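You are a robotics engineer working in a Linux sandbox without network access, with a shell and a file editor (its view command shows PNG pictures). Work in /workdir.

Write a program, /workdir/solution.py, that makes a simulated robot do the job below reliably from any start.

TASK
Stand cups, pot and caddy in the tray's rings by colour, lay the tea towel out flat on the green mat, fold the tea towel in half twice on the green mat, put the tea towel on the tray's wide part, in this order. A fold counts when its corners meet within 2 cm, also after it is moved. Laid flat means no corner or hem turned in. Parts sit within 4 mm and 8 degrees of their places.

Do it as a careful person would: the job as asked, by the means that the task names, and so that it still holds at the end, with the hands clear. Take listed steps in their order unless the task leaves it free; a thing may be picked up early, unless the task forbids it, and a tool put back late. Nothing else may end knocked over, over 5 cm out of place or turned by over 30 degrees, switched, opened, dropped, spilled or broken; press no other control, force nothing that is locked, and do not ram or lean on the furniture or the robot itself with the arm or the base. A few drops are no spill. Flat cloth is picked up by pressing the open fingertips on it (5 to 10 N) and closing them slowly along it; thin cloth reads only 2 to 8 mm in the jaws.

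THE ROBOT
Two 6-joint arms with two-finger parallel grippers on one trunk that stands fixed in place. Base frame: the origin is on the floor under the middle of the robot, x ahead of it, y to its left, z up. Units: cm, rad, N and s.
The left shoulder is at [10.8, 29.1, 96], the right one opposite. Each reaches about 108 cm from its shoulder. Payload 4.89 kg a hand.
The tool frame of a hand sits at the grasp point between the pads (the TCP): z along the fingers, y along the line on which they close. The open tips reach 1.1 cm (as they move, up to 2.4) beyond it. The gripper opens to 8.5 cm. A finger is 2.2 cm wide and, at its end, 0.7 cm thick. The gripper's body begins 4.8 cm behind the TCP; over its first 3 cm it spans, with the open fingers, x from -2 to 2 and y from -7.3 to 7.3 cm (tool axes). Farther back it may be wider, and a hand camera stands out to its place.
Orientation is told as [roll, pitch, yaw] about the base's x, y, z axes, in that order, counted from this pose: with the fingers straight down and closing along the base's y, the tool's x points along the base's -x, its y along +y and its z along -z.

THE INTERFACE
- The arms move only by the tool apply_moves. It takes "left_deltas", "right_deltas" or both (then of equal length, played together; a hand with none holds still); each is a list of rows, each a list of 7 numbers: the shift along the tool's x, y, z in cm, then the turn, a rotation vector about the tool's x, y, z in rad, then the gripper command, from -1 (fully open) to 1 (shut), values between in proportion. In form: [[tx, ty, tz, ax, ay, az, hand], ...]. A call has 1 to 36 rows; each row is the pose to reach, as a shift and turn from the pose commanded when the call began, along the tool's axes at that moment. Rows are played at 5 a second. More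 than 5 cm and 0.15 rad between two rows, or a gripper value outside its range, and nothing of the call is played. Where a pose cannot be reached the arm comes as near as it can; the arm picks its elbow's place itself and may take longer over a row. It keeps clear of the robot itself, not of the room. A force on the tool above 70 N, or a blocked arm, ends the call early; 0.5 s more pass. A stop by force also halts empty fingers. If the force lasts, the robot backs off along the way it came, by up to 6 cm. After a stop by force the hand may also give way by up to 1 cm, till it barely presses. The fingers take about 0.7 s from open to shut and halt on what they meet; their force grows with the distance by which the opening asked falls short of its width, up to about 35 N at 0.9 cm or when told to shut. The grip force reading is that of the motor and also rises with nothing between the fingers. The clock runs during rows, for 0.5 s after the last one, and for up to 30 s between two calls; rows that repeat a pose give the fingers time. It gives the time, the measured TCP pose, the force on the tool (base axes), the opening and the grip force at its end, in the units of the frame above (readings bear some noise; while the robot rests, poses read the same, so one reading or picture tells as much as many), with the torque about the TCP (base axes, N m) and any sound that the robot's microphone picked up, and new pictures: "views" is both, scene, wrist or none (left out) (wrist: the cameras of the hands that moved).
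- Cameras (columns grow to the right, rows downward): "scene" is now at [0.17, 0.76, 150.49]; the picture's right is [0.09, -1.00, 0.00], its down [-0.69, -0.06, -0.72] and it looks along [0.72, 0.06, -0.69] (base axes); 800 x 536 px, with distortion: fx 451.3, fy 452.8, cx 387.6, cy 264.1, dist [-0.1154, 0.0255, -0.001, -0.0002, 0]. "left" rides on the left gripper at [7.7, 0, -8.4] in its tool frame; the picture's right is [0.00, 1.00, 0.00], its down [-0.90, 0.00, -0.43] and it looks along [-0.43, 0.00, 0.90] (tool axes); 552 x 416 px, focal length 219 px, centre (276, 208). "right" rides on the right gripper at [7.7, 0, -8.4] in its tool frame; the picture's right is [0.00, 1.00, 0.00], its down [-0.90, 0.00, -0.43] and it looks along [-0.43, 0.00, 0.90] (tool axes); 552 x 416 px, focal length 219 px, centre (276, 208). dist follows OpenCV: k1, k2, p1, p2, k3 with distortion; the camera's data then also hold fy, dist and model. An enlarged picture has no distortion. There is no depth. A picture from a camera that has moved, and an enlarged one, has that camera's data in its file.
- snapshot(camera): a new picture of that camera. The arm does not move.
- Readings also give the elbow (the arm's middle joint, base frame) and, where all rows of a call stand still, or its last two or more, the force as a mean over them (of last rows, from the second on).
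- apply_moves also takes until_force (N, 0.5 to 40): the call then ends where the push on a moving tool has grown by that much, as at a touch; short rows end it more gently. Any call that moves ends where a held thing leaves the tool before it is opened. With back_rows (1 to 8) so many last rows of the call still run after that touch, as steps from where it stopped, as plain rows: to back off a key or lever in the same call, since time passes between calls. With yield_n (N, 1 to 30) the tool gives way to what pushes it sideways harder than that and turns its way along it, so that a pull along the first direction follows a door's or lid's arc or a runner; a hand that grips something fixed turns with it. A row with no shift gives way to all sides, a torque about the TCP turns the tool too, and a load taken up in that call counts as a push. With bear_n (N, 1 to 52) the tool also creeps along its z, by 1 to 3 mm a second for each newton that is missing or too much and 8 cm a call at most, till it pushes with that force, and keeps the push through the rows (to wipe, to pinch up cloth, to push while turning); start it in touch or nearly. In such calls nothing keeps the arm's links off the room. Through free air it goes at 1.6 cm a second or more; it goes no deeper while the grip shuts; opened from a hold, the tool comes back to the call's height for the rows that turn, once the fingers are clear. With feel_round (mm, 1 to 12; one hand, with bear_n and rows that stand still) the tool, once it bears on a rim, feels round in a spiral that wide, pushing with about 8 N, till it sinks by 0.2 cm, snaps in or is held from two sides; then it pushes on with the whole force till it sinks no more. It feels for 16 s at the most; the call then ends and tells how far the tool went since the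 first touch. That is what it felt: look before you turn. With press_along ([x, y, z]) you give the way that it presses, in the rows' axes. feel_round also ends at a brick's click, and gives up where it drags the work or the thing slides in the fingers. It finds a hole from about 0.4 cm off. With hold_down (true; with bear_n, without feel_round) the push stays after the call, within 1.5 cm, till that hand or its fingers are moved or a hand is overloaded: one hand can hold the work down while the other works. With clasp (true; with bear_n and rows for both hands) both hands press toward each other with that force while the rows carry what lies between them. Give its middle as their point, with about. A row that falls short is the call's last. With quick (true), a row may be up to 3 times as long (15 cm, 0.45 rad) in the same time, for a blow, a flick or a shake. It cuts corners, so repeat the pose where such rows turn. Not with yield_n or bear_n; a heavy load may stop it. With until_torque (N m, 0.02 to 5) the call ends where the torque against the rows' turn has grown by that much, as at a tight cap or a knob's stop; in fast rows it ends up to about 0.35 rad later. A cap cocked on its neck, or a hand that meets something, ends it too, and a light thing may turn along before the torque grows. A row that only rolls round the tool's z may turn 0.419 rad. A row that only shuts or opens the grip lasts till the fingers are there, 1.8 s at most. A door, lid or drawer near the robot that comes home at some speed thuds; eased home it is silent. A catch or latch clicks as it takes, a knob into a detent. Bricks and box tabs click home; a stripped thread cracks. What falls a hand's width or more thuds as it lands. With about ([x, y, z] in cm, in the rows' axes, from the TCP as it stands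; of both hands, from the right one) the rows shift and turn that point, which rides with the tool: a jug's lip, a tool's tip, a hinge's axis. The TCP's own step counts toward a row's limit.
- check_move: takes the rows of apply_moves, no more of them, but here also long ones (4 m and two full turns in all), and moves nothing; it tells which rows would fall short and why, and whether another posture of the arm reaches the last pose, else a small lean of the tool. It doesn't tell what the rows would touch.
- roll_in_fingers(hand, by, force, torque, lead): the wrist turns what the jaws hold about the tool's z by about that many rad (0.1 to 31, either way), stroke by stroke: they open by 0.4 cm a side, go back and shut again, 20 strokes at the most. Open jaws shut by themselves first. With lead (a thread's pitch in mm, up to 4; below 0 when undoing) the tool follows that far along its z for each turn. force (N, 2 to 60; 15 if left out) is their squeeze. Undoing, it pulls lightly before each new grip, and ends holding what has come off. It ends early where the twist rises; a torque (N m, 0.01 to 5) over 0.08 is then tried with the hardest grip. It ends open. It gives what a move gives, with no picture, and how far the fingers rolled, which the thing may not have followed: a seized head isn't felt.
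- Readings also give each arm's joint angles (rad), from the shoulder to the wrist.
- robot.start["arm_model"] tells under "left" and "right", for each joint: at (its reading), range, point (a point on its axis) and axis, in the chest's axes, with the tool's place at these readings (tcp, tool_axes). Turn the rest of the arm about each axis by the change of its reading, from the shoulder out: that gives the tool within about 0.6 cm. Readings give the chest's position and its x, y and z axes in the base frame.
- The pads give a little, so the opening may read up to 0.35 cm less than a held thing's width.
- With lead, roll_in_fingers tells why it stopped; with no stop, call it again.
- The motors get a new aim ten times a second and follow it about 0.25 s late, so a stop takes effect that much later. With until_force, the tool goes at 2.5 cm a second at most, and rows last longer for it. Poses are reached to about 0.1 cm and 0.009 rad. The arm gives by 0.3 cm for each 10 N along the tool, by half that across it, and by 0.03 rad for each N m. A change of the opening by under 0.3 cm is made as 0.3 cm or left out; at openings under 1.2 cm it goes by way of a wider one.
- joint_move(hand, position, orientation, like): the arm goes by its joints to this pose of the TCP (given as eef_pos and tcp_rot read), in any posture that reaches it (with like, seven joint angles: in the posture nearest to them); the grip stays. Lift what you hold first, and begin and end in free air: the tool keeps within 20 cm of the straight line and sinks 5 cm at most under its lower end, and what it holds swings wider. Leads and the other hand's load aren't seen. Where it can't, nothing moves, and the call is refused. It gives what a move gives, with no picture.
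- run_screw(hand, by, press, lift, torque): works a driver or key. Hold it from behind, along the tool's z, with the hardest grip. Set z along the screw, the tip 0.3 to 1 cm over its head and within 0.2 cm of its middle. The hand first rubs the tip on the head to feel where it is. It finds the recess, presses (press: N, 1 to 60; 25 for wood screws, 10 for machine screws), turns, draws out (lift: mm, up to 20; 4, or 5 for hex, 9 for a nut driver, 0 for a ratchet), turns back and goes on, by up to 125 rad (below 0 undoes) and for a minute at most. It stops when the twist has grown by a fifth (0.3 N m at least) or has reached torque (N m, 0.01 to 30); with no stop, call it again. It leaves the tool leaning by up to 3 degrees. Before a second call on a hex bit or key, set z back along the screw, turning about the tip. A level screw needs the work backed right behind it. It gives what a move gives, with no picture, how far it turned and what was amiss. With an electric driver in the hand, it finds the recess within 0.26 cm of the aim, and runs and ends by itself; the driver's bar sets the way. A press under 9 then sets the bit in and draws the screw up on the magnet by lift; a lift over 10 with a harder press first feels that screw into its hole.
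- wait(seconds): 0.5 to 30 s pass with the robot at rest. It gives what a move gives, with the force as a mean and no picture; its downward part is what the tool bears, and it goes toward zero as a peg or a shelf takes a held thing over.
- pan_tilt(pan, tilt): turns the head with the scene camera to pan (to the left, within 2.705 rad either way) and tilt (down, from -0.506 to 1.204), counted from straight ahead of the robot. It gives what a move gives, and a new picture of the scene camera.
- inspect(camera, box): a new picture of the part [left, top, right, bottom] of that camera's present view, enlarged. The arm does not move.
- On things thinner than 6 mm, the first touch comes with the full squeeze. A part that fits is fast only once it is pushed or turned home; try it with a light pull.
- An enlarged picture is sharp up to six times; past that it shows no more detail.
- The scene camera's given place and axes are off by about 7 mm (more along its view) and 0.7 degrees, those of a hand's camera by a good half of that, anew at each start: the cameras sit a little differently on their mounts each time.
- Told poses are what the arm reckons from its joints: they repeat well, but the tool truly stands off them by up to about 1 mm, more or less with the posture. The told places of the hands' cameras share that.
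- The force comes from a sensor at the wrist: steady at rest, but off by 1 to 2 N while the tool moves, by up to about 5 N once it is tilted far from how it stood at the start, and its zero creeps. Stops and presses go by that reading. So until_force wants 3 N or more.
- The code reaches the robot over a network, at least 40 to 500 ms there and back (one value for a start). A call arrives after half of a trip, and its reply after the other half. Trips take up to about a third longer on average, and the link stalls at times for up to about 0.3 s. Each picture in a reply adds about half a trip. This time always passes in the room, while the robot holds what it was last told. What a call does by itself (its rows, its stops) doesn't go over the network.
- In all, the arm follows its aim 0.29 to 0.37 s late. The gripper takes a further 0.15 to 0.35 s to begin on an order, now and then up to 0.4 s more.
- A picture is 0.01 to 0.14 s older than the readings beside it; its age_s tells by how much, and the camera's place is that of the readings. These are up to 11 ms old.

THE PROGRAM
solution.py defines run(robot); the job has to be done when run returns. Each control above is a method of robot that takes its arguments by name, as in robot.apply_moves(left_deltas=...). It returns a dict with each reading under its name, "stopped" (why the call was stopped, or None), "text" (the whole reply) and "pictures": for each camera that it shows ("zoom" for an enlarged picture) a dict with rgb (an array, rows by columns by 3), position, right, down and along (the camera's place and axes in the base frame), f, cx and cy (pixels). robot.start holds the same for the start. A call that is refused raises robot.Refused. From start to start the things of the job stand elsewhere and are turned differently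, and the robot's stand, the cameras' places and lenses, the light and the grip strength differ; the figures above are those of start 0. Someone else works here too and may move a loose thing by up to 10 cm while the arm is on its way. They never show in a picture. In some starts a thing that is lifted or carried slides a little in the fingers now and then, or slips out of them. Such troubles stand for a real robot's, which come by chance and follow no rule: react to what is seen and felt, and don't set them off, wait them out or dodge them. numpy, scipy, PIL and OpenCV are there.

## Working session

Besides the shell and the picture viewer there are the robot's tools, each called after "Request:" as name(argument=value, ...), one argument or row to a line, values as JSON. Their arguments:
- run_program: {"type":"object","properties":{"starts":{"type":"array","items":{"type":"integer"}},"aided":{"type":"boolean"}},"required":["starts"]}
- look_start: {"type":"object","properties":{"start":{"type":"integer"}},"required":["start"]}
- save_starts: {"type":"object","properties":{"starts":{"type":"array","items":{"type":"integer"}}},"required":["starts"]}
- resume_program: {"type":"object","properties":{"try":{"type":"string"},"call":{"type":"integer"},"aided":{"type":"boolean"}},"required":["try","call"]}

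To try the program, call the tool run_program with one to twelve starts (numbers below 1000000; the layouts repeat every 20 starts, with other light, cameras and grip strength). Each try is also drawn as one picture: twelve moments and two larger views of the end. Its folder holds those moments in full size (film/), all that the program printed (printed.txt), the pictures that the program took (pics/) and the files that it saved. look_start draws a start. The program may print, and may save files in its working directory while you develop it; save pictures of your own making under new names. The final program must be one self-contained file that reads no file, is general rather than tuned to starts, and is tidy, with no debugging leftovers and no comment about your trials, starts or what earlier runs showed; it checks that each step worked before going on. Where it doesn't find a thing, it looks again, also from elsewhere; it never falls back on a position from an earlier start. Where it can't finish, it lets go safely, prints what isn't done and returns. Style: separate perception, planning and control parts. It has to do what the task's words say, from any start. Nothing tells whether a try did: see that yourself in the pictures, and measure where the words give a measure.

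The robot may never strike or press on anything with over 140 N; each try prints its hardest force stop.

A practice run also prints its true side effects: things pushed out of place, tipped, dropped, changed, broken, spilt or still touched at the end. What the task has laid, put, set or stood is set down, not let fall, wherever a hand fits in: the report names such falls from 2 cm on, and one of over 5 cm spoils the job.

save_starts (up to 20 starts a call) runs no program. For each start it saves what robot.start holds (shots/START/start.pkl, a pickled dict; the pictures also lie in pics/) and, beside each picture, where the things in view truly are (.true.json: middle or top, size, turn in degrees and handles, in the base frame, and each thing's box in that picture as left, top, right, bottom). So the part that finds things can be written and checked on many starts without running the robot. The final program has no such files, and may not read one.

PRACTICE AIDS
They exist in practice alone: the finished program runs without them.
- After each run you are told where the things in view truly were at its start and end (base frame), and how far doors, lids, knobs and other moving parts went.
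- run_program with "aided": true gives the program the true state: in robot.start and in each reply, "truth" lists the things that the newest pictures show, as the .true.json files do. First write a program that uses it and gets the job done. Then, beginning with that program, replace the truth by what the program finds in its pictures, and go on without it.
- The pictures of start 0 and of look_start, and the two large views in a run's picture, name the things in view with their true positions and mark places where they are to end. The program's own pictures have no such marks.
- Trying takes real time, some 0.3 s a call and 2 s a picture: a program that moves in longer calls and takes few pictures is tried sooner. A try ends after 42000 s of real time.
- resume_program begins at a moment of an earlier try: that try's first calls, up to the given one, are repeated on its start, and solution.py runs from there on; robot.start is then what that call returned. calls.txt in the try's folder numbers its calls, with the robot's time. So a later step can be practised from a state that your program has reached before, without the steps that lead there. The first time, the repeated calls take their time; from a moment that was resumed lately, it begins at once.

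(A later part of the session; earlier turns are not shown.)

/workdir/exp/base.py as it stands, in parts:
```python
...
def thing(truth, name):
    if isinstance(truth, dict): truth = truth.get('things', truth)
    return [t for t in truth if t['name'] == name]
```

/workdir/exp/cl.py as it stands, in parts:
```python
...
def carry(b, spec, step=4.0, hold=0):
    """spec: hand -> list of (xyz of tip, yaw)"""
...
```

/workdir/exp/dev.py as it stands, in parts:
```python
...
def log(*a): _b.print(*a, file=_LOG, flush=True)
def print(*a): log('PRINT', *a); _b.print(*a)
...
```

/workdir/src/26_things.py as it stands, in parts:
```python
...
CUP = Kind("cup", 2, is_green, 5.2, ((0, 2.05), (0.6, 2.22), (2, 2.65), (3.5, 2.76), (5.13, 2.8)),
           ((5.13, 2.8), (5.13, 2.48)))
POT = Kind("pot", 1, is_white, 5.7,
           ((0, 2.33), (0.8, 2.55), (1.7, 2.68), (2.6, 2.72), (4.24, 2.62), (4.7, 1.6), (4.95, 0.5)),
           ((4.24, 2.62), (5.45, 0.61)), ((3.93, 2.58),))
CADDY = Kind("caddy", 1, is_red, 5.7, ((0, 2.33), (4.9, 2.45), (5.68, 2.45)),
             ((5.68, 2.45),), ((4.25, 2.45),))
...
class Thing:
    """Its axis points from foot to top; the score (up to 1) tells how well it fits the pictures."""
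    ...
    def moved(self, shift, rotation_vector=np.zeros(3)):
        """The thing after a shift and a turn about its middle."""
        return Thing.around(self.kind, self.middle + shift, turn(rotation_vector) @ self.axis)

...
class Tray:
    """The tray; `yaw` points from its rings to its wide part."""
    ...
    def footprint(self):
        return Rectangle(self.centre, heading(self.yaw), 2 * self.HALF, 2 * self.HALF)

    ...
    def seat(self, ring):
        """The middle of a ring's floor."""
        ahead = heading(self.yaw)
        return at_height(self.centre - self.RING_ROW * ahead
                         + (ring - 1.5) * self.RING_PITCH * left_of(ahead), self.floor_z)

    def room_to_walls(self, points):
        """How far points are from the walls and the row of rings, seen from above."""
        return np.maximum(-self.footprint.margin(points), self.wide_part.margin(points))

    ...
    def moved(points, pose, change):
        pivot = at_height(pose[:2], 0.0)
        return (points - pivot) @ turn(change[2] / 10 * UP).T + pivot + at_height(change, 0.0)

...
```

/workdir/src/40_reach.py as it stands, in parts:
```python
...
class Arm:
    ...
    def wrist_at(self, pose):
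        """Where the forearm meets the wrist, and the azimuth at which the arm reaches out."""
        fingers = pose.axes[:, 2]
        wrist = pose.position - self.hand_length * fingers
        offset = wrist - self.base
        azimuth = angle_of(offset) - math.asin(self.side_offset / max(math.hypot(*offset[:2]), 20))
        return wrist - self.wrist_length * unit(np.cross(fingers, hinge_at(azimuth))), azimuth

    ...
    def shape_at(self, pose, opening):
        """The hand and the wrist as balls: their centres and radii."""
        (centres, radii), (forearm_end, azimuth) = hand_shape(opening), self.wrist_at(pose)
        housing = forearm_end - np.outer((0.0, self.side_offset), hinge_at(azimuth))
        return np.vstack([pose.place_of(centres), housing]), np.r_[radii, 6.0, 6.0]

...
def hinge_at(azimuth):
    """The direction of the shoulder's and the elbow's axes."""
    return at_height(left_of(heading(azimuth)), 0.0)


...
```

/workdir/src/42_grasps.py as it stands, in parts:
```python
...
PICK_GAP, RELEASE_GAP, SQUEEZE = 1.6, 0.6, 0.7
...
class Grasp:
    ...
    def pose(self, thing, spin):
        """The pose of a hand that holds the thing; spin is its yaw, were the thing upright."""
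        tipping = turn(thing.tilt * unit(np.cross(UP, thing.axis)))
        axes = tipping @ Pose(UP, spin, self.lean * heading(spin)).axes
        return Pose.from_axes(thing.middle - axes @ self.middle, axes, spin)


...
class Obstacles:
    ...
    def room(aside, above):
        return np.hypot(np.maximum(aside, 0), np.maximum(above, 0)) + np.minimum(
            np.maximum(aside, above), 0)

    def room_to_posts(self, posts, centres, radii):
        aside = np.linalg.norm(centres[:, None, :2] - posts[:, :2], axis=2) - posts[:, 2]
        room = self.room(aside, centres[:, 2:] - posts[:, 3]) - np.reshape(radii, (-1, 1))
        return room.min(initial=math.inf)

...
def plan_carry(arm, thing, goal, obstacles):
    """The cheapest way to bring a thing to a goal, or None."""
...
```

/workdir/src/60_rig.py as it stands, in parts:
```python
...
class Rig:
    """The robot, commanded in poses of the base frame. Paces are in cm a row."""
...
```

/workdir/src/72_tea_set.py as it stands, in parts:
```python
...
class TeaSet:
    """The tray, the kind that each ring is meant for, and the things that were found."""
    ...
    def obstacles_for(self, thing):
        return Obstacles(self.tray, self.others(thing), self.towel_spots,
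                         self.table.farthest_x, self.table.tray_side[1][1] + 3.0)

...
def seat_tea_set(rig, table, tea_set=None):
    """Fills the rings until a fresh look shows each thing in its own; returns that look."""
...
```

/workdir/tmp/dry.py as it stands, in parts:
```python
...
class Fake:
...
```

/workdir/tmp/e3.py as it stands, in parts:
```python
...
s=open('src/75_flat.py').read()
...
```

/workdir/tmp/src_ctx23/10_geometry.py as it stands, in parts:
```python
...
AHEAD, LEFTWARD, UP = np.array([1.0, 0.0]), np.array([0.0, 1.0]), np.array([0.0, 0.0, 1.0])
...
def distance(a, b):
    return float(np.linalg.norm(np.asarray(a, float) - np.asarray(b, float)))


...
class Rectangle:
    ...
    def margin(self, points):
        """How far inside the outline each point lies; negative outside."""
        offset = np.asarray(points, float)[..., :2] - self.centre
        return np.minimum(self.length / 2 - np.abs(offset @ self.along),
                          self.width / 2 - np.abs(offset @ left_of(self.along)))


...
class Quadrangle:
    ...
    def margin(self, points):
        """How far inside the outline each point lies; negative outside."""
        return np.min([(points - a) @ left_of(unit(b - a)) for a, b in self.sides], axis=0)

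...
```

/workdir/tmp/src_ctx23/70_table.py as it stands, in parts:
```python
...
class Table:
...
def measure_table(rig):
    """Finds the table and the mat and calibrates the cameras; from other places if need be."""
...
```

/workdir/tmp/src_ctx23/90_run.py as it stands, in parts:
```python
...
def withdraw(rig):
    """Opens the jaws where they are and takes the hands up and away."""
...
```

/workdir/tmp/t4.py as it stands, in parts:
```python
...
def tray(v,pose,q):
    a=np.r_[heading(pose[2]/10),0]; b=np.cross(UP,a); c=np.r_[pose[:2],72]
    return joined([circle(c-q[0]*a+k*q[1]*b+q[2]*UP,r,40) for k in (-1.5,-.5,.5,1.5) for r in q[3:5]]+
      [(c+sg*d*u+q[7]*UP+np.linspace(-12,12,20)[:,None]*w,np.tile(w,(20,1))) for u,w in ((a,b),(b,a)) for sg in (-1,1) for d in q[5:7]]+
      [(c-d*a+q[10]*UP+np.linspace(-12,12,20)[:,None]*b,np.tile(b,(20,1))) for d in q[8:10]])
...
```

View /workdir/runs/052_start234/pics/059_left.png

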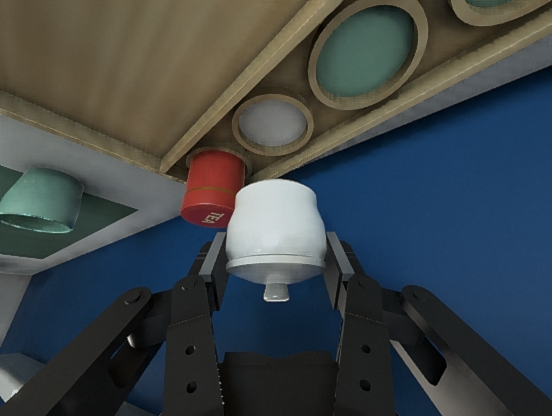

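```bash
cd /workdir; cat tmp/dry.py | head -60; cat tmp/load.py; grep -n "def refine_held" -A28 src/26_things.py; grep -n "class Tray" -A60 src/*.py | head -100
```

```text
exec(open('/workdir/tmp/load.py').read())
Pose.from_readings=classmethod(lambda c,p,r,y: c.from_axes(p,Rotation.from_euler('xyz',r).as_matrix()@TOOL_DOWN,y))
def sill_room(P,rad):
    mx,my=table.mat.centre
    d=np.stack([np.maximum(mx+24.7-P[:,0],0),np.maximum(P[:,1]-my-60.5,0),np.maximum(np.abs(P[:,2]-97)-2.2,0)],1)
    return min((np.linalg.norm(d,axis=1)-rad).min(),(mx+30-P[:,0]-rad).min())
class Ref(Exception): pass
class Fake:
    Refused=Ref
    def __init__(s,start):
        s.start=start; s.r=dict(start); s.t=0; s.n=0; s.arms={h:Arm(start,h) for h in HANDS}
        s.p={h:Pose.from_readings(start[h+'_eef_pos'],start[h+'_tcp_rot'],0) for h in HANDS}; s.maxlean=0; s.gap=99; s.unreach=0; s.low=99; s.room=99; s.sill=99
    def apply_moves(s,**kw):
        s.n+=1; tr={}
        for h in HANDS:
            rows=kw.get(h+'_deltas')
            if rows is None: continue
            assert 1<=len(rows)<=36, len(rows)
            b=s.p[h]; last=b; tr[h]=[]
            if kw.get('until_force')==3.0: rows=rows[:max(1,len(rows)//3)]
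            for r in rows:
                pos=b.position+b.axes@r[:3]; ax=b.axes@turn(r[3:6]); assert -1<=r[6]<=1
                assert distance(pos,last.position)<5.0, ('step',distance(pos,last.position))
                assert Rotation.from_matrix(last.axes.T@ax).magnitude()<0.15, 'turn'
                last=Pose.from_readings(pos,Rotation.from_matrix(ax@TOOL_DOWN).as_euler('xyz'),last.yaw); tr[h].append(last)
                s.maxlean=max(s.maxlean,np.linalg.norm(last.lean)); s.unreach+=not s.arms[h].reaches(last,0.5)
                if not s.arms[h].reaches(last,0.5) and len(sys.argv)>1: print('unreach',h,last.position,last.yaw,last.lean,[f.name for f in traceback.extract_stack()[1:-3]])
                c,rad=hand_shape((1-r[6])/2*8.5); P=last.place_of(c); s.low=min(s.low,np.maximum(np.maximum(P[:,2]-72,69.9-P[:,2])-rad,table.edge_x-P[:,0]-rad).min()); s.room=min(s.room,OB.room_to_posts(OB.posts,P,rad)); s.sill=min(s.sill,sill_room(P,rad))
            s.p[h]=last; n=len(rows)
            s.r[h+'_eef_pos']=list(last.position); s.r[h+'_tcp_rot']=list(Rotation.from_matrix(last.axes@TOOL_DOWN).as_euler('xyz'))
            s.r[h+'_width']=max(0.45,(1-rows[-1][6])/2*8.5); s.r[h+'_joint angles']=[0]*6+[last.yaw/s.arms[h].turns_yaw[6]]
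        c,rad=hand_shape(3.0)
        for i in range(n):
            a,b=[(tr[h][i] if h in tr else s.p[h]).place_of(c) for h in HANDS]
            s.gap=min(s.gap,(np.linalg.norm(a[:,None]-b,axis=2)-rad[:,None]-rad).min())
        s.t+=n*0.2+0.8; s.r['stopped']='force' if kw.get('until_force')==3.0 else None; return dict(s.r)
    def report(s,tag):
        o=f"{tag}: t{s.t:.0f} lean{s.maxlean:.2f} gap{s.gap:.0f} low{s.low:.1f} room{s.room:.1f} sill{s.sill:.1f}"+(f" UNREACH{s.unreach}" if s.unreach else ''); s.t=0;s.maxlean=0;s.gap=99;s.unreach=0;s.low=99;s.room=99; s.sill=99; return o
class FV:
    rgb=None; flip=False
    def __init__(s,rect,ground=(60,130,70)): s.rect=rect; s.g=np.float32(ground)
    def sample(s,im,pts):
        m=s.rect.margin(pts); v=((pts[...,:2]-s.rect.centre)@(s.rect.along if s.flip else left_of(s.rect.along))+14.7)%STRIPE_PITCH<STRIPE_WIDTH
        c=np.where(v[...,None],np.float32([50,80,170]),np.float32([220,220,220])); a=np.clip(m/0.2+.5,0,1)[...,None]
        return np.float32(a*c+(1-a)*s.g), np.ones(m.shape,bool)
NOW=[None]
_lam=look_at_mat
Rig.look=lambda self,cam,fr=None: FV(NOW[0])
sight_tray=lambda *a: None
import traceback
for L in (map(int,sys.argv[1:]) if len(sys.argv)>1 else range(20)):
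    st=pickle.load(open(f'/workdir/shots/{L}/start.pkl','rb')); T={t['name']:t for f in glob.glob(f'/workdir/shots/{L}/pics/*scene*.true.json') for t in json.load(open(f))['things']}
    mat=[t for n,t in T.items() if 'mat' in n][0]; tr=T['tea tray']
    table=Table(72.0,Rectangle(np.array(mat['top'][:2]),LEFTWARD,54,52),mat['top'][0]-29); tray=Tray(np.array(tr['centre'][:2]),math.radians(tr['yaw']),72.0)
    ts=TeaSet(tray,[CUP,CUP,POT,CADDY],[],np.zeros((0,2))); ts.things=[Thing(k,tray.seat(i)) for i,k in enumerate(ts.kinds)]
    OB=ts.obstacles_for(None); f=Fake(st); rig=Rig(f); out=[]
    try:
        rig.park(HANDS); f.report('')
        tw=T['tea towel']; spot=np.array(tw['own_corners'])[:,:2]; spot=spot[np.argmax(spot[:,1])]
        p,_=plan_pinch(rig.arms['left'],spot,-LEFTWARD,72,3.5,TRAIL['left']); take_cloth(rig,{'left':p},table.clear_z); draw_out(rig,table,'left',p); out.append(f.report('fetch'))
import glob,pickle,json,time,sys,os
for f in sorted(glob.glob('/workdir/src/*.py')): exec(compile(open(f).read(),f,'exec'))
def thing(truth, name): return [t for t in truth if t['name'] == name]
def data(s): return pickle.load(open(f'/workdir/runs/006_start{s}/data.pkl','rb'))
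def loadpic(f):
    p=json.load(open(f[:-4]+'.json')); p['rgb']=cv2.imread(f)[...,::-1].copy(); return p
def save(img,f='m'): cv2.imwrite(f'/workdir/tmp/{f}.png',np.clip(img,0,255).astype(np.uint8)[...,::-1])
def tile(ims,cols):
    h=max(i.shape[0] for i in ims); w=max(i.shape[1] for i in ims); rows=-(-len(ims)//cols)
    W=np.zeros((h*rows,w*cols,3),np.float32)
    for k,i in enumerate(ims): W[k//cols*h:k//cols*h+i.shape[0],k%cols*w:k%cols*w+i.shape[1]]=i
    return W
SS=(0,3,5,7,9,12,14,16)
np.set_printoptions(precision=2,suppress=True,linewidth=160)
290:def refine_held(view, meant, closing):
291-    """The exact pose of a thing in the jaws. It may have slid down, and swung about their line;
292-    the farther, the plainer that has to show."""
293-    def best_of(edge_maps, guesses, ways, *steps):
294-        shifts = np.array(list(itertools.product(*steps))) @ ways
295-        return by_score(best_shifted(edge_maps, guess, shifts) for guess in guesses)
296-
297-    def belief(thing):
298-        return (thing.score - 0.07 * distance(thing.middle, meant.middle)
299-                - 0.25 * distance(thing.axis, meant.axis) - 0.08 * (thing in swung))
300-
301-    coarse, fine = ([Edges(view, meant.foot, grain)] for grain in (0.12, 0.06))
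302-    ways = np.array([closing, UP, np.cross(closing, UP)])
303-    freedoms = np.block([[ways, np.zeros((3, 3))], [np.zeros(3), 0.3 * closing]])
304-    slid = [best_of(fine, [meant], ways[:2], np.arange(-0.4, 0.41, 0.1), np.arange(low, 0.61, 0.1))[0]
305-            for low in (-0.4, -2.6)]
306-    swung = best_of(coarse, [meant.moved(0.0, swing * closing) for swing in np.arange(-1.0, 1.01, 0.1)],
307-                    ways[1:], np.arange(-3.6, 0.61, 0.2), np.arange(-2.0, 2.01, 0.2))
308-    swung = [fit_thing(fine, guess, freedoms, (0.2, 0.12)) for guess in swung[:3] + slid[:1]]
309-    return max([fit_thing(fine, guess, freedoms[:2], (0.2, 0.12)) for guess in slid] + swung, key=belief)
310-
311-
312-def search_poses(views, models, shifts, region, tray):
313-    """Rough poses in a region at which any of the models fits, the likeliest first.
314-
315-    The models rest at the origin; they are tried at the shifts round the points of a grid.
316-    """
317-    (low, high), block, found = region, np.ptp(shifts[:, 0]), []
318-    edge_maps = [Edges(view, at_height((low + high) / 2, tray.table_z), 0.22) for view in views]
src/26_things.py:87:class Tray:
src/26_things.py-88-    """The tray; `yaw` points from its rings to its wide part."""
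src/26_things.py-89-    centre: np.ndarray
src/26_things.py-90-    yaw: float
src/26_things.py-91-    table_z: float
src/26_things.py-92-
src/26_things.py-93-    HALF, WALL, HEIGHT, FLOOR = 14.2, 0.6, 1.95, 0.6
src/26_things.py-94-    RING_ROW, RING_PITCH, RING_HEIGHT, RING_RADII = 10.16, 6.8, 1.32, (2.51, 2.96)
src/26_things.py-95-    DIVIDER = (6.17, 6.67)
src/26_things.py-96-
src/26_things.py-97-    @property
src/26_things.py-98-    def floor_z(self):
src/26_things.py-99-        return self.table_z + self.FLOOR
src/26_things.py-100-
src/26_things.py-101-    @property
src/26_things.py-102-    def footprint(self):
src/26_things.py-103-        return Rectangle(self.centre, heading(self.yaw), 2 * self.HALF, 2 * self.HALF)
src/26_things.py-104-
src/26_things.py-105-    @property
src/26_things.py-106-    def wide_part(self):
src/26_things.py-107-        inner, divider = self.HALF - self.WALL, self.DIVIDER[0]
src/26_things.py-108-        return Rectangle(self.centre + (inner - divider) / 2 * heading(self.yaw),
src/26_things.py-109-                         left_of(heading(self.yaw)), 2 * inner, inner + divider)
src/26_things.py-110-
src/26_things.py-111-    def seat(self, ring):
src/26_things.py-112-        """The middle of a ring's floor."""
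src/26_things.py-113-        ahead = heading(self.yaw)
src/26_things.py-114-        return at_height(self.centre - self.RING_ROW * ahead
src/26_things.py-115-                         + (ring - 1.5) * self.RING_PITCH * left_of(ahead), self.floor_z)
src/26_things.py-116-
src/26_things.py-117-    def room_to_walls(self, points):
src/26_things.py-118-        """How far points are from the walls and the row of rings, seen from above."""
src/26_things.py-119-        return np.maximum(-self.footprint.margin(points), self.wide_part.margin(points))
src/26_things.py-120-
src/26_things.py-121-    def ground_at(self, xy):
src/26_things.py-122-        return self.floor_z if self.footprint.margin(xy) > 0 else self.table_z
src/26_things.py-123-
src/26_things.py-124-    def outline(self, fine=True):
src/26_things.py-125-        """The top edges of rings and walls, or only their middle lines."""
src/26_things.py-126-        def edges_of(pair):
src/26_things.py-127-            return pair if fine else [np.mean(pair)]
src/26_things.py-128-
src/26_things.py-129-        ahead = at_height(heading(self.yaw), 0.0)
src/26_things.py-130-        aside = np.cross(UP, ahead)
src/26_things.py-131-        top = at_height(self.centre, self.table_z + self.HEIGHT)
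src/26_things.py-132-        rounds = [(self.RING_HEIGHT - self.FLOOR, radius) for radius in edges_of(self.RING_RADII)]
src/26_things.py-133-        parts = [circles(self.seat(ring), UP, rounds, 24) for ring in range(4)]
src/26_things.py-134-        walls = [(sign * offset * out, run) for out, run in ((ahead, aside), (aside, ahead))
src/26_things.py-135-                 for sign in (-1, 1) for offset in edges_of((self.HALF - self.WALL, self.HALF))]
src/26_things.py-136-        walls += [(-offset * ahead, aside) for offset in edges_of(self.DIVIDER)]
src/26_things.py-137-        stations = np.linspace(-12, 12, 14)[:, None]
src/26_things.py-138-        parts += [(top + middle + stations * run, np.tile(run, (14, 1))) for middle, run in walls]
src/26_things.py-139-        return joined(parts)
src/26_things.py-140-
src/26_things.py-141-
src/26_things.py-142-def hidden_by(view, points, things):
src/26_things.py-143-    """Which points lie behind any of the things, as a camera sees them."""
src/26_things.py-144-    hidden = np.zeros(len(points), bool)
src/26_things.py-145-    for thing in things:
src/26_things.py-146-        for centre in thing.foot + np.arange(0.0, thing.kind.height + 0.6)[:, None] * thing.axis:
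src/26_things.py-147-            share = (centre[2] - points[:, 2]) / (view.position[2] - points[:, 2])
```

```bash
cd /workdir; cat > tmp/t121.py <<'E'
src=open('/workdir/tmp/dry.py').read().split('for L in (map')[0]; exec(src)
st=pickle.load(open(f'/workdir/shots/14/start.pkl','rb')); rig=Rig(Fake(st)); arm=rig.arms['left']
def parts(ob,centres,radii):
    heights = centres[:, 2] - ob.tray.table_z
    a = ob.room(ob.tray.room_to_walls(centres), heights - Tray.HEIGHT)
    b = heights - Tray.FLOOR * (ob.tray.footprint.margin(centres) > 0)
    c = ob.room(ob.farthest_x - centres[:, 0], 15.0 - heights)
    d = ob.room(ob.farthest_y - centres[:, 1], heights - 13.0)
    return np.round([(x-radii).min() for x in (a,b,c,d)]+[ob.room_to_posts(ob.posts,centres,radii)],2)
def stretch(pose):
    f,az=arm.wrist_at(pose); return round(arm.span-np.linalg.norm(np.cross(f-arm.base,hinge_at(az))),2), round(arm.roll_limit-abs(pose.yaw-az),2)
for dx in (-0.3,0,0.3):
    m=np.array((84+dx,-20.2)); table=Table(72.03,Rectangle(m,LEFTWARD,54,52),m[0]-29); tray=Tray(np.array((97.4,33.9)),math.radians(-172),72.03)
    seats=[tray.seat(i) for i in range(4)]
    ci=int(np.argmin([distance(s[:2],(108.6,25.2)) for s in seats])); pi_=ci+(1 if ci==0 else -1)
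    ts=TeaSet(table,tray,[CUP]*4,[],np.zeros((0,2)))
    pot=Thing(POT,np.array([62.9,7.3,72.03]),UP)
    ts.things=[Thing(CADDY,seats[ci],UP),pot,Thing(CUP,np.array([70,8.6,72.03]),UP),Thing(CUP,np.array([100.8,8,72.03]),UP)]
    ob=ts.obstacles_for(pot); goal=Thing(POT,seats[pi_],UP)
    c=plan_carry(arm,pot,goal,ob); print(seats[pi_], c.cost,c.grasp,c.pick_spin,c.goal_spin, ob.farthest_x)
    for above,op in ((0,2*POT.radius+RELEASE_GAP),(0.4,2*POT.radius-0.2)):
        p=c.grasp.pose(goal.moved(above*UP),c.goal_spin); print(above,parts(ob,*arm.shape_at(p,op)),stretch(p))
E
python3 tmp/t121.py
```

```text
[107.93  31.95  72.63] 1.741074880604723 Grasp(middle=array([0.37, 0.  , 1.34]), lean=np.float64(0.7000000000000028)) -0.3141592653589793 -0.6283185307179586 106.7
0 [0.67 2.02 1.11 0.66 1.03] (np.float64(2.22), np.float64(2.13))
0.4 [0.93 2.28 0.98 0.97 1.07] (np.float64(2.25), np.float64(2.13))
[107.93  31.95  72.63] 1.741074880604723 Grasp(middle=array([0.37, 0.  , 1.34]), lean=np.float64(0.7000000000000028)) -0.3141592653589793 -0.6283185307179586 107.0
0 [0.67 2.02 1.39 0.66 1.03] (np.float64(2.22), np.float64(2.13))
0.4 [0.93 2.28 1.27 0.97 1.07] (np.float64(2.25), np.float64(2.13))
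[107.93  31.95  72.63] 1.741074880604723 Grasp(middle=array([0.37, 0.  , 1.34]), lean=np.float64(0.7000000000000028)) -0.3141592653589793 -0.6283185307179586 107.3
0 [0.67 2.02 1.67 0.66 1.03] (np.float64(2.22), np.float64(2.13))
0.4 [0.93 2.28 1.56 0.97 1.07] (np.float64(2.25), np.float64(2.13))
```

```bash
cd /workdir; cat > exp/v1.py <<'E'
# tea set only, with the parts of the check at the ring
def _parts(ob, centres, radii):
    heights = centres[:, 2] - ob.tray.table_z
    a = ob.room(ob.tray.room_to_walls(centres), heights - Tray.HEIGHT)
    b = heights - Tray.FLOOR * (ob.tray.footprint.margin(centres) > 0)
    c = ob.room(ob.farthest_x - centres[:, 0], 15.0 - heights)
    d = ob.room(ob.farthest_y - centres[:, 1], heights - 13.0)
    return np.round([(x - radii).min() for x in (a, b, c, d)] + [ob.room_to_posts(ob.posts, centres, radii)], 2)
_sr = sight_ring
_CNT = [0]
def sight_ring(rig, tea_set, carry):
    before = carry.grasp; _sr(rig, tea_set, carry); arm = rig.arms['left']; k = carry.thing.kind
    ring = int(np.argmin([distance(tea_set.tray.seat(i), carry.goal.foot) for i in range(4)]))
    for tag, g in (('plan', before), ('seen', carry.grasp)):
        p = g.pose(Thing(k, tea_set.tray.seat(ring) + 0.4 * UP, UP), carry.goal_spin); f, az = arm.wrist_at(p)
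        log('   > RING', tag, g.middle, round(g.lean, 2), _parts(carry.obstacles, *arm.shape_at(p, 2 * k.radius - 0.2)), 'spare', round(arm.span - np.linalg.norm(np.cross(f - arm.base, hinge_at(az))), 2), carry.obstacles.farthest_x, carry.obstacles.farthest_y)
    _CNT[0] += 1
def run(robot):
    rig = Rig(robot); CAP[0] = 900
    table = measure_table(rig); seat_tea_set(rig, table); print('Done.'); withdraw(rig)
E
./build.sh dev exp/v1.py; grep -n "tray_side" -B1 -A6 src/70_table.py | head -60
```

```text
3260 solution.py
31-    @property
32:    def tray_side(self):
33-        """The corners of the region that holds the tray, the things and the heaped towel."""
34-        return self.mat.centre + (-32.0, 0.0), self.mat.centre + (32.0, 75.0)
35-
36-    @property
37-    def things_side(self):
38-        """The part of that region which is the table's own top."""
```

Request:
run_program(
  starts=[234],
  aided=true,
)

```text
start 234: the program ran to its end; ended at 528 s after 198 calls; force stops 0; side effects: none; picture: runs/053_start234/film.png
truly, at the start (base frame, cm): tea tray middle [97.4, 33.9, 73.0], turned -172.0 degrees; small tea cup middle [70.0, 8.6, 74.6], turned -100.0 degrees; small tea cup middle [100.8, 8.0, 74.6], turned -52.0 degrees; sugar pot middle [60.7, 8.7, 74.8], turned -104.0 degrees; tea caddy middle [83.4, 12.1, 74.8], turned -80.0 degrees; tea towel middle [64.4, 33.1, 74.2], its own corners [[65.9, 44.4, 72.1], [59.7, 38.7, 72.1], [69.9, 19.7, 72.2], [67.9, 27.8, 73.5]], 20% lying open; green mat top [84.0, -20.2, 72.0], turned -90.0 degrees; tray's wide part top [93.7, 33.4, 72.6], turned -172.0 degrees
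truly, at the end (base frame, cm): tea tray middle [96.9, 33.2, 73.0], turned -172.0 degrees; small tea cup middle [106.5, 38.0, 75.2], turned -100.0 degrees; small tea cup middle [105.4, 44.8, 75.2], turned -51.0 degrees; sugar pot middle [107.2, 31.2, 75.4], turned -104.0 degrees; tea caddy middle [108.2, 24.6, 75.4], turned -71.0 degrees; tea towel middle [64.4, 33.1, 74.2], its own corners [[65.9, 44.4, 72.1], [59.7, 38.7, 72.1], [69.9, 19.7, 72.2], [67.9, 27.8, 73.5]], 20% lying open; green mat top [84.0, -20.2, 72.0], turned -90.0 degrees; tray's wide part top [93.2, 32.7, 72.6], turned -172.0 degrees; microfibre cloth middle [65.1, 77.9, 74.3], its own corners [[47.4, 93.7, 74.3], [49.5, 61.4, 74.3], [81.8, 62.8, 74.4], [79.7, 95.0, 74.3]], 100% lying open; folded yellow t-shirt middle [68.8, -66.4, 75.1], turned 1.0 degrees; folded yellow t-shirt middle [68.5, -66.6, 73.0], turned -1.0 degrees
Looking again: the pot has shifted in the fingers.
Looking again: the pot has shifted in the fingers.
Looking again: the pot has shifted in the fingers.
Looking again: the pot has shifted in the fingers.
Looking again: the pot has shifted in the fingers.
Looking again: the pot has shifted in the fingers.
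Done.
```

```bash
cd /workdir; grep -E "RING|plan_carry|refine_held|refine_tray|PRINT|STAGE|force|calibrate" runs/053_start234/log.txt | cut -c1-230
```

```text
  7 real   15 t  18.4 n33 r [74.45, -29.12, 74.32] [-0.  0.  0.] F[-0.2, -0.3, 0.6] w2.97 g0.6 stopped in row 3 (right hand): the force on the tool changed by as muc
   > calibrate_mount (array([ 0.15,  0.26, -0.78, -0.  ,  0.  , -0.01]), array([ 84.  , -20.18]), np.float64(0.13))
   > calibrate_mount (array([-0.04,  0.31, -0.26,  0.01,  0.01,  0.01]), array([ 84.09, -20.28]), np.float64(0.1))
   > calibrate_mount (array([-0.63, -1.09, -0.16,  0.01,  0.  , -0.  ]), array([ 84.09, -20.28]), np.float64(0.05))
STAGE seat_tea_set after call 22
   > refine_tray (array([97.58, 33.86]), np.float64(0.78), 'err [ 0.18 -0.04] -0.3')
   > plan_carry ('caddy', array([83.5 , 12.08, 74.86]), array([109.02,  25.12,  75.46]), 0.0, array([ 1.53,  0.7 , -0.47, -0.31]))
   > refine_held ('caddy [108.98  25.09  82.03] tilt 0 az 162 sc 0.82 err [ 0.08 -0.11  0.03] tilt 0', 'shift', array([-0.03, -0.1 ,  0.03]))
   > refine_tray (array([97.49, 33.95]), np.float64(0.88), 'err [0.09 0.05] -0.3')
   > RING plan [0.37 0.   1.34] 0.7 [ 0.85  2.2   1.46  8.92 10.68] spare 1.94 107.09469182615102 57.72111674449363
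   > RING seen [ 0.35 -0.1   1.32] 0.7 [ 0.83  2.18  1.43  8.83 10.76] spare 1.92 107.09469182615102 57.72111674449363
   > refine_held ('caddy [109.01  25.26  77.42] tilt 0 az 162 sc 0.84 err [ 0.21 -0.04  0.12] tilt 0', 'shift', array([0.04, 0.12, 0.  ]))
   > refine_tray (array([97.48, 33.94]), np.float64(0.84), 'err [0.08 0.04] -0.3')
   > RING plan [ 0.35 -0.1   1.32] 0.7 [ 0.83  2.18  1.44  8.83 10.76] spare 1.92 107.09469182615102 57.72111674449363
   > RING seen [0.35 0.03 1.32] 0.7 [ 0.83  2.18  1.48  8.94 10.64] spare 1.94 107.09469182615102 57.72111674449363
 37 real   83 t  81.4 n21 l [108.34, 25.44, 76.75] [ 0.   -0.7  -0.32] F[-0.3, -1.2, 2.0] w4.88 g33.2 stopped in row 15 (left hand): the force on the tool changed by as muc
   > plan_carry ('pot', array([60.79,  8.69, 74.86]), array([108.  ,  31.94,  75.46]), 0.0, array([ 1.74,  0.7 , -0.63, -0.63]))
   > refine_held ('pot [108.13  31.88  82.03] tilt 8 az -36 sc 0.86 err [ 0.23 -0.12  0.03] tilt 0', 'shift', array([ 0.05, -0.01, -0.05]))
   > refine_tray (array([97.47, 33.93]), np.float64(0.82), 'err [0.07 0.03] -0.3')
   > RING plan [0.37 0.   1.34] 0.7 [0.93 2.28 1.31 0.93 1.06] spare 2.18 107.09469182615102 57.72111674449363
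   > RING seen [0.37 0.02 1.4 ] 0.84 [ 0.96  2.18  2.71 -2.54  1.17] spare 3.36 107.09469182615102 57.72111674449363
 48 real  118 t 113.7 n22 l [60.19, 9.0, 76.25] [-0.   -0.84 -0.63] F[-0.9, -1.2, -0.5] w5.35 g33.0 stopped in row 21 (left hand): the force on the tool changed by as muc
PRINT Looking again: the pot has shifted in the fingers.
   > refine_tray (array([97.59, 33.87]), np.float64(0.78), 'err [ 0.19 -0.03] -0.3')
   > plan_carry ('pot', array([60.85,  8.64, 74.86]), array([108.11,  31.87,  75.46]), 0.0, array([ 1.74,  0.7 , -0.63, -0.63]))
   > refine_held ('pot [108.1   31.9   82.13] tilt 8 az -37 sc 0.85 err [ 0.3  -0.2  -0.07] tilt 0', 'shift', array([ 0.04,  0.02, -0.03]))
   > refine_tray (array([97.44, 33.94]), np.float64(0.82), 'err [0.04 0.04] -0.3')
   > RING plan [0.37 0.   1.34] 0.7 [0.93 2.28 1.34 0.93 1.19] spare 2.21 107.09469182615102 57.72111674449363
   > RING seen [0.37 0.04 1.37] 0.84 [ 0.94  2.24  2.68 -2.39  1.26] spare 3.34 107.09469182615102 57.72111674449363
 67 real  174 t 167.7 n22 l [60.34, 9.01, 76.22] [-0.   -0.83 -0.62] F[-0.4, -1.2, -0.7] w5.35 g33.0 stopped in row 21 (left hand): the force on the tool changed by as muc
PRINT Looking again: the pot has shifted in the fingers.
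   > refine_tray (array([97.55, 33.86]), np.float64(0.84), 'err [ 0.15 -0.04] -0.2')
   > plan_carry ('pot', array([61.03,  8.64, 74.86]), array([108.08,  31.87,  75.46]), 0.0, array([ 1.72,  0.7 , -0.63, -0.63]))
   > refine_held ('pot [108.31  31.65  81.95] tilt 8 az -35 sc 0.85 err [ 0.31 -0.15 -0.05] tilt 0', 'shift', array([ 0.13, -0.06,  0.08]))
   > refine_tray (array([97.47, 33.93]), np.float64(0.81), 'err [0.07 0.03] -0.2')
   > RING plan [0.37 0.   1.34] 0.7 [0.93 2.28 1.3  0.92 1.21] spare 2.17 107.09469182615102 57.72111674449363
   > RING seen [0.21 0.03 1.37] 0.84 [ 0.82  2.05  2.82 -2.64  1.39] spare 3.41 107.09469182615102 57.72111674449363
 86 real  233 t 220.5 n22 l [60.35, 9.01, 76.23] [ 0.   -0.84 -0.62] F[-0.8, -1.5, -0.4] w5.35 g32.5 stopped in row 21 (left hand): the force on the tool changed by as muc
PRINT Looking again: the pot has shifted in the fingers.
   > refine_tray (array([97.57, 33.86]), np.float64(0.78), 'err [ 0.17 -0.04] -0.2')
   > plan_carry ('pot', array([61.16,  8.55, 74.86]), array([108.1 ,  31.87,  75.46]), 0.0, array([ 1.73,  0.7 , -0.63, -0.63]))
   > refine_held ('pot [108.2   31.86  82.01] tilt 8 az -37 sc 0.86 err [ 0.3  -0.14  0.01] tilt 0', 'shift', array([ 0.1 , -0.03, -0.  ]))
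   > refine_tray (array([97.44, 33.94]), np.float64(0.82), 'err [0.04 0.04] -0.3')
   > RING plan [0.37 0.   1.34] 0.7 [0.93 2.28 1.34 0.92 1.22] spare 2.21 107.09469182615102 57.72111674449363
   > RING seen [0.29 0.03 1.41] 0.84 [ 0.91  2.1   2.83 -2.64  1.37] spare 3.45 107.09469182615102 57.72111674449363
105 real  291 t 274.1 n22 l [60.6, 8.9, 76.26] [ 0.   -0.85 -0.63] F[-0.6, -0.8, -0.6] w5.41 g33.0 stopped in row 21 (left hand): the force on the tool changed by as muc
PRINT Looking again: the pot has shifted in the fingers.
   > refine_tray (array([97.58, 33.87]), np.float64(0.76), 'err [ 0.18 -0.03] -0.3')
   > plan_carry ('pot', array([61.53,  8.54, 74.86]), array([108.11,  31.87,  75.46]), 0.0, array([ 1.75,  0.7 , -0.63, -0.63]))
   > refine_held ('pot [108.35  31.73  82.32] tilt 7 az -38 sc 0.87 err [ 0.35 -0.17  0.02] tilt 1', 'shift', array([ 0.17, -0.08, -0.04]))
   > refine_tray (array([97.47, 33.94]), np.float64(0.86), 'err [0.07 0.04] -0.2')
   > RING plan [0.37 0.   1.34] 0.7 [0.93 2.28 1.3  0.92 1.17] spare 2.17 107.09469182615102 57.72111674449363
   > RING seen [0.26 0.03 1.49] 0.83 [ 0.94  2.24  2.76 -2.45  1.4 ] spare 3.44 107.09469182615102 57.72111674449363
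124 real  349 t 328.8 n22 l [60.87, 8.93, 76.27] [-0.01 -0.84 -0.63] F[-0.4, -1.6, 0.5] w5.35 g32.6 stopped in row 21 (left hand): the force on the tool changed by as muc
PRINT Looking again: the pot has shifted in the fingers.
   > refine_tray (array([97.57, 33.86]), np.float64(0.82), 'err [ 0.17 -0.04] -0.2')
   > plan_carry ('pot', array([61.5 ,  8.36, 74.86]), array([108.1 ,  31.87,  75.46]), 0.0, array([ 1.71,  0.7 , -0.63, -0.63]))
   > refine_held ('pot [108.16  31.99  81.9 ] tilt 8 az -36 sc 0.88 err [ 0.36 -0.21  0.  ] tilt 0', 'shift', array([ 0.18, -0.07, -0.04]))
   > refine_tray (array([97.47, 33.93]), np.float64(0.82), 'err [0.07 0.03] -0.3')
   > RING plan [0.37 0.   1.34] 0.7 [0.93 2.28 1.3  0.93 1.23] spare 2.17 107.09469182615102 57.72111674449363
   > RING seen [0.25 0.05 1.48] 0.84 [ 0.93  2.18  2.81 -2.53  1.45] spare 3.47 107.09469182615102 57.72111674449363
143 real  405 t 381.3 n22 l [60.82, 8.76, 76.29] [-0.   -0.84 -0.62] F[-0.7, -1.0, 0.0] w5.35 g32.9 stopped in row 21 (left hand): the force on the tool changed by as muc
PRINT Looking again: the pot has shifted in the fingers.
   > refine_tray (array([97.58, 33.87]), np.float64(0.76), 'err [ 0.18 -0.03] -0.2')
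   > plan_carry ('pot', array([61.66,  8.22, 74.86]), array([108.11,  31.87,  75.46]), 0.0, array([ 1.72,  0.7 , -0.63, -0.63]))
   > refine_held ('pot [108.17  31.78  82.18] tilt 2 az -46 sc 0.85 err [ 0.27 -0.12 -0.02] tilt 1', 'shift', array([0.05, 0.  , 0.04]))
   > refine_tray (array([97.47, 33.93]), np.float64(0.85), 'err [0.07 0.03] -0.3')
   > RING plan [0.37 0.   1.34] 0.7 [0.93 2.28 1.3  0.93 1.21] spare 2.17 107.09469182615102 57.72111674449363
   > RING seen [0.31 0.03 1.33] 0.73 [0.88 2.23 1.6  0.27 1.24] spare 2.47 107.09469182615102 57.72111674449363
   > refine_held ('pot [108.12  31.84  77.31] tilt 7 az -36 sc 0.83 err [ 0.32 -0.16  0.01] tilt 1', 'shift', array([ 0.07, -0.06, -0.02]))
   > refine_tray (array([97.46, 33.93]), np.float64(0.85), 'err [0.06 0.03] -0.2')
   > RING plan [0.31 0.03 1.33] 0.73 [0.88 2.23 1.61 0.26 1.25] spare 2.48 107.09469182615102 57.72111674449363
   > RING seen [0.26 0.02 1.4 ] 0.84 [ 0.88  2.08  2.82 -2.65  1.4 ] spare 3.42 107.09469182615102 57.72111674449363
163 real  459 t 430.6 n21 l [107.27, 32.4, 76.86] [-0.01 -0.84 -0.63] F[-0.5, -1.4, 1.8] w5.41 g32.7 stopped in row 13 (left hand): the force on the tool changed by as muc
   > plan_carry ('cup', array([70.19,  8.64, 74.61]), array([107.06,  38.68,  75.21]), 0.0, array([ 1.76,  0.6 , -0.63, -0.63]))
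   > plan_carry ('cup', array([101.08,   7.96,  74.61]), array([107.06,  38.68,  75.21]), 0.0, array([ 1.76,  0.6 , -0.63, -0.63]))
   > refine_held ('cup [107.14  38.62  82.01] tilt 0 az 132 sc 0.85 err [0.14 0.02 0.21] tilt 0', 'shift', array([0.04, 0.06, 0.14]))
   > refine_tray (array([96.96, 33.21]), np.float64(0.8), 'err [0.06 0.01] -0.1')
   > RING plan [0.45 0.   1.56] 0.6 [0.95 2.3  1.81 1.91 0.54] spare 2.54 107.09469182615102 57.72111674449363
   > RING seen [0.37 0.07 1.44] 0.6 [0.81 2.16 1.89 1.77 0.52] spare 2.58 107.09469182615102 57.72111674449363
   > refine_held ('cup [106.58  37.99  77.15] tilt 0 az 132 sc 0.83 err [ 0.08 -0.01  0.15] tilt 0', 'shift', array([-0.03, -0.04,  0.06]))
   > refine_tray (array([96.96, 33.18]), np.float64(0.75), 'err [ 0.06 -0.02] -0.0')
   > RING plan [0.37 0.07 1.44] 0.6 [0.81 2.16 1.89 1.77 0.51] spare 2.58 107.09469182615102 57.72111674449363
   > RING seen [0.33 0.02 1.39] 0.6 [0.75 2.1  1.87 1.71 0.51] spare 2.54 107.09469182615102 57.72111674449363
176 real  517 t 476.7 n21 l [106.12, 38.2, 76.73] [ 0.01 -0.6  -0.63] F[0.2, -0.4, 0.7] w5.51 g29.9 stopped in row 14 (left hand): the force on the tool changed by as muc
   > plan_carry ('cup', array([101.08,   7.96,  74.61]), array([105.61,  44.69,  75.21]), 0.0, array([ 1.51,  0.6 , -0.79, -0.79]))
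   > refine_held ('cup [105.57  44.68  81.71] tilt 0 az 45 sc 0.84 err [ 0.17 -0.12  0.01] tilt 0', 'shift', array([0.04, 0.04, 0.03]))
   > refine_tray (array([96.94, 33.2 ]), np.float64(0.79), 'err [ 0.04 -0.  ] -0.0')
   > RING plan [0.45 0.   1.56] 0.6 [0.95 2.3  1.75 0.9  1.21] spare 1.72 107.09469182615102 57.72111674449363
   > RING seen [0.43 0.06 1.53] 0.6 [0.92 2.27 1.78 0.94 1.2 ] spare 1.77 107.09469182615102 57.72111674449363
   > refine_held ('cup [105.59  44.76  77.25] tilt 0 az -48 sc 0.87 err [ 0.19 -0.14  0.15] tilt 0', 'shift', array([-0.01, -0.01,  0.11]))
   > refine_tray (array([96.96, 33.19]), np.float64(0.82), 'err [ 0.06 -0.01] -0.0')
   > RING plan [0.43 0.06 1.53] 0.6 [0.92 2.27 1.78 0.95 1.18] spare 1.75 107.09469182615102 57.72111674449363
   > RING seen [0.37 0.05 1.44] 0.6 [0.81 2.16 1.89 0.94 1.18] spare 1.73 107.09469182615102 57.72111674449363
188 real  543 t 502.2 n21 l [105.27, 44.99, 76.77] [ 0.   -0.6  -0.79] F[-0.5, -0.5, 1.7] w5.48 g25.4 stopped in row 14 (left hand): the force on the tool changed by as muc
   > refine_tray (array([97.1 , 33.13]), np.float64(0.79), 'err [ 0.2  -0.07] -0.2')
PRINT Done.
STAGE withdraw after call 197
```

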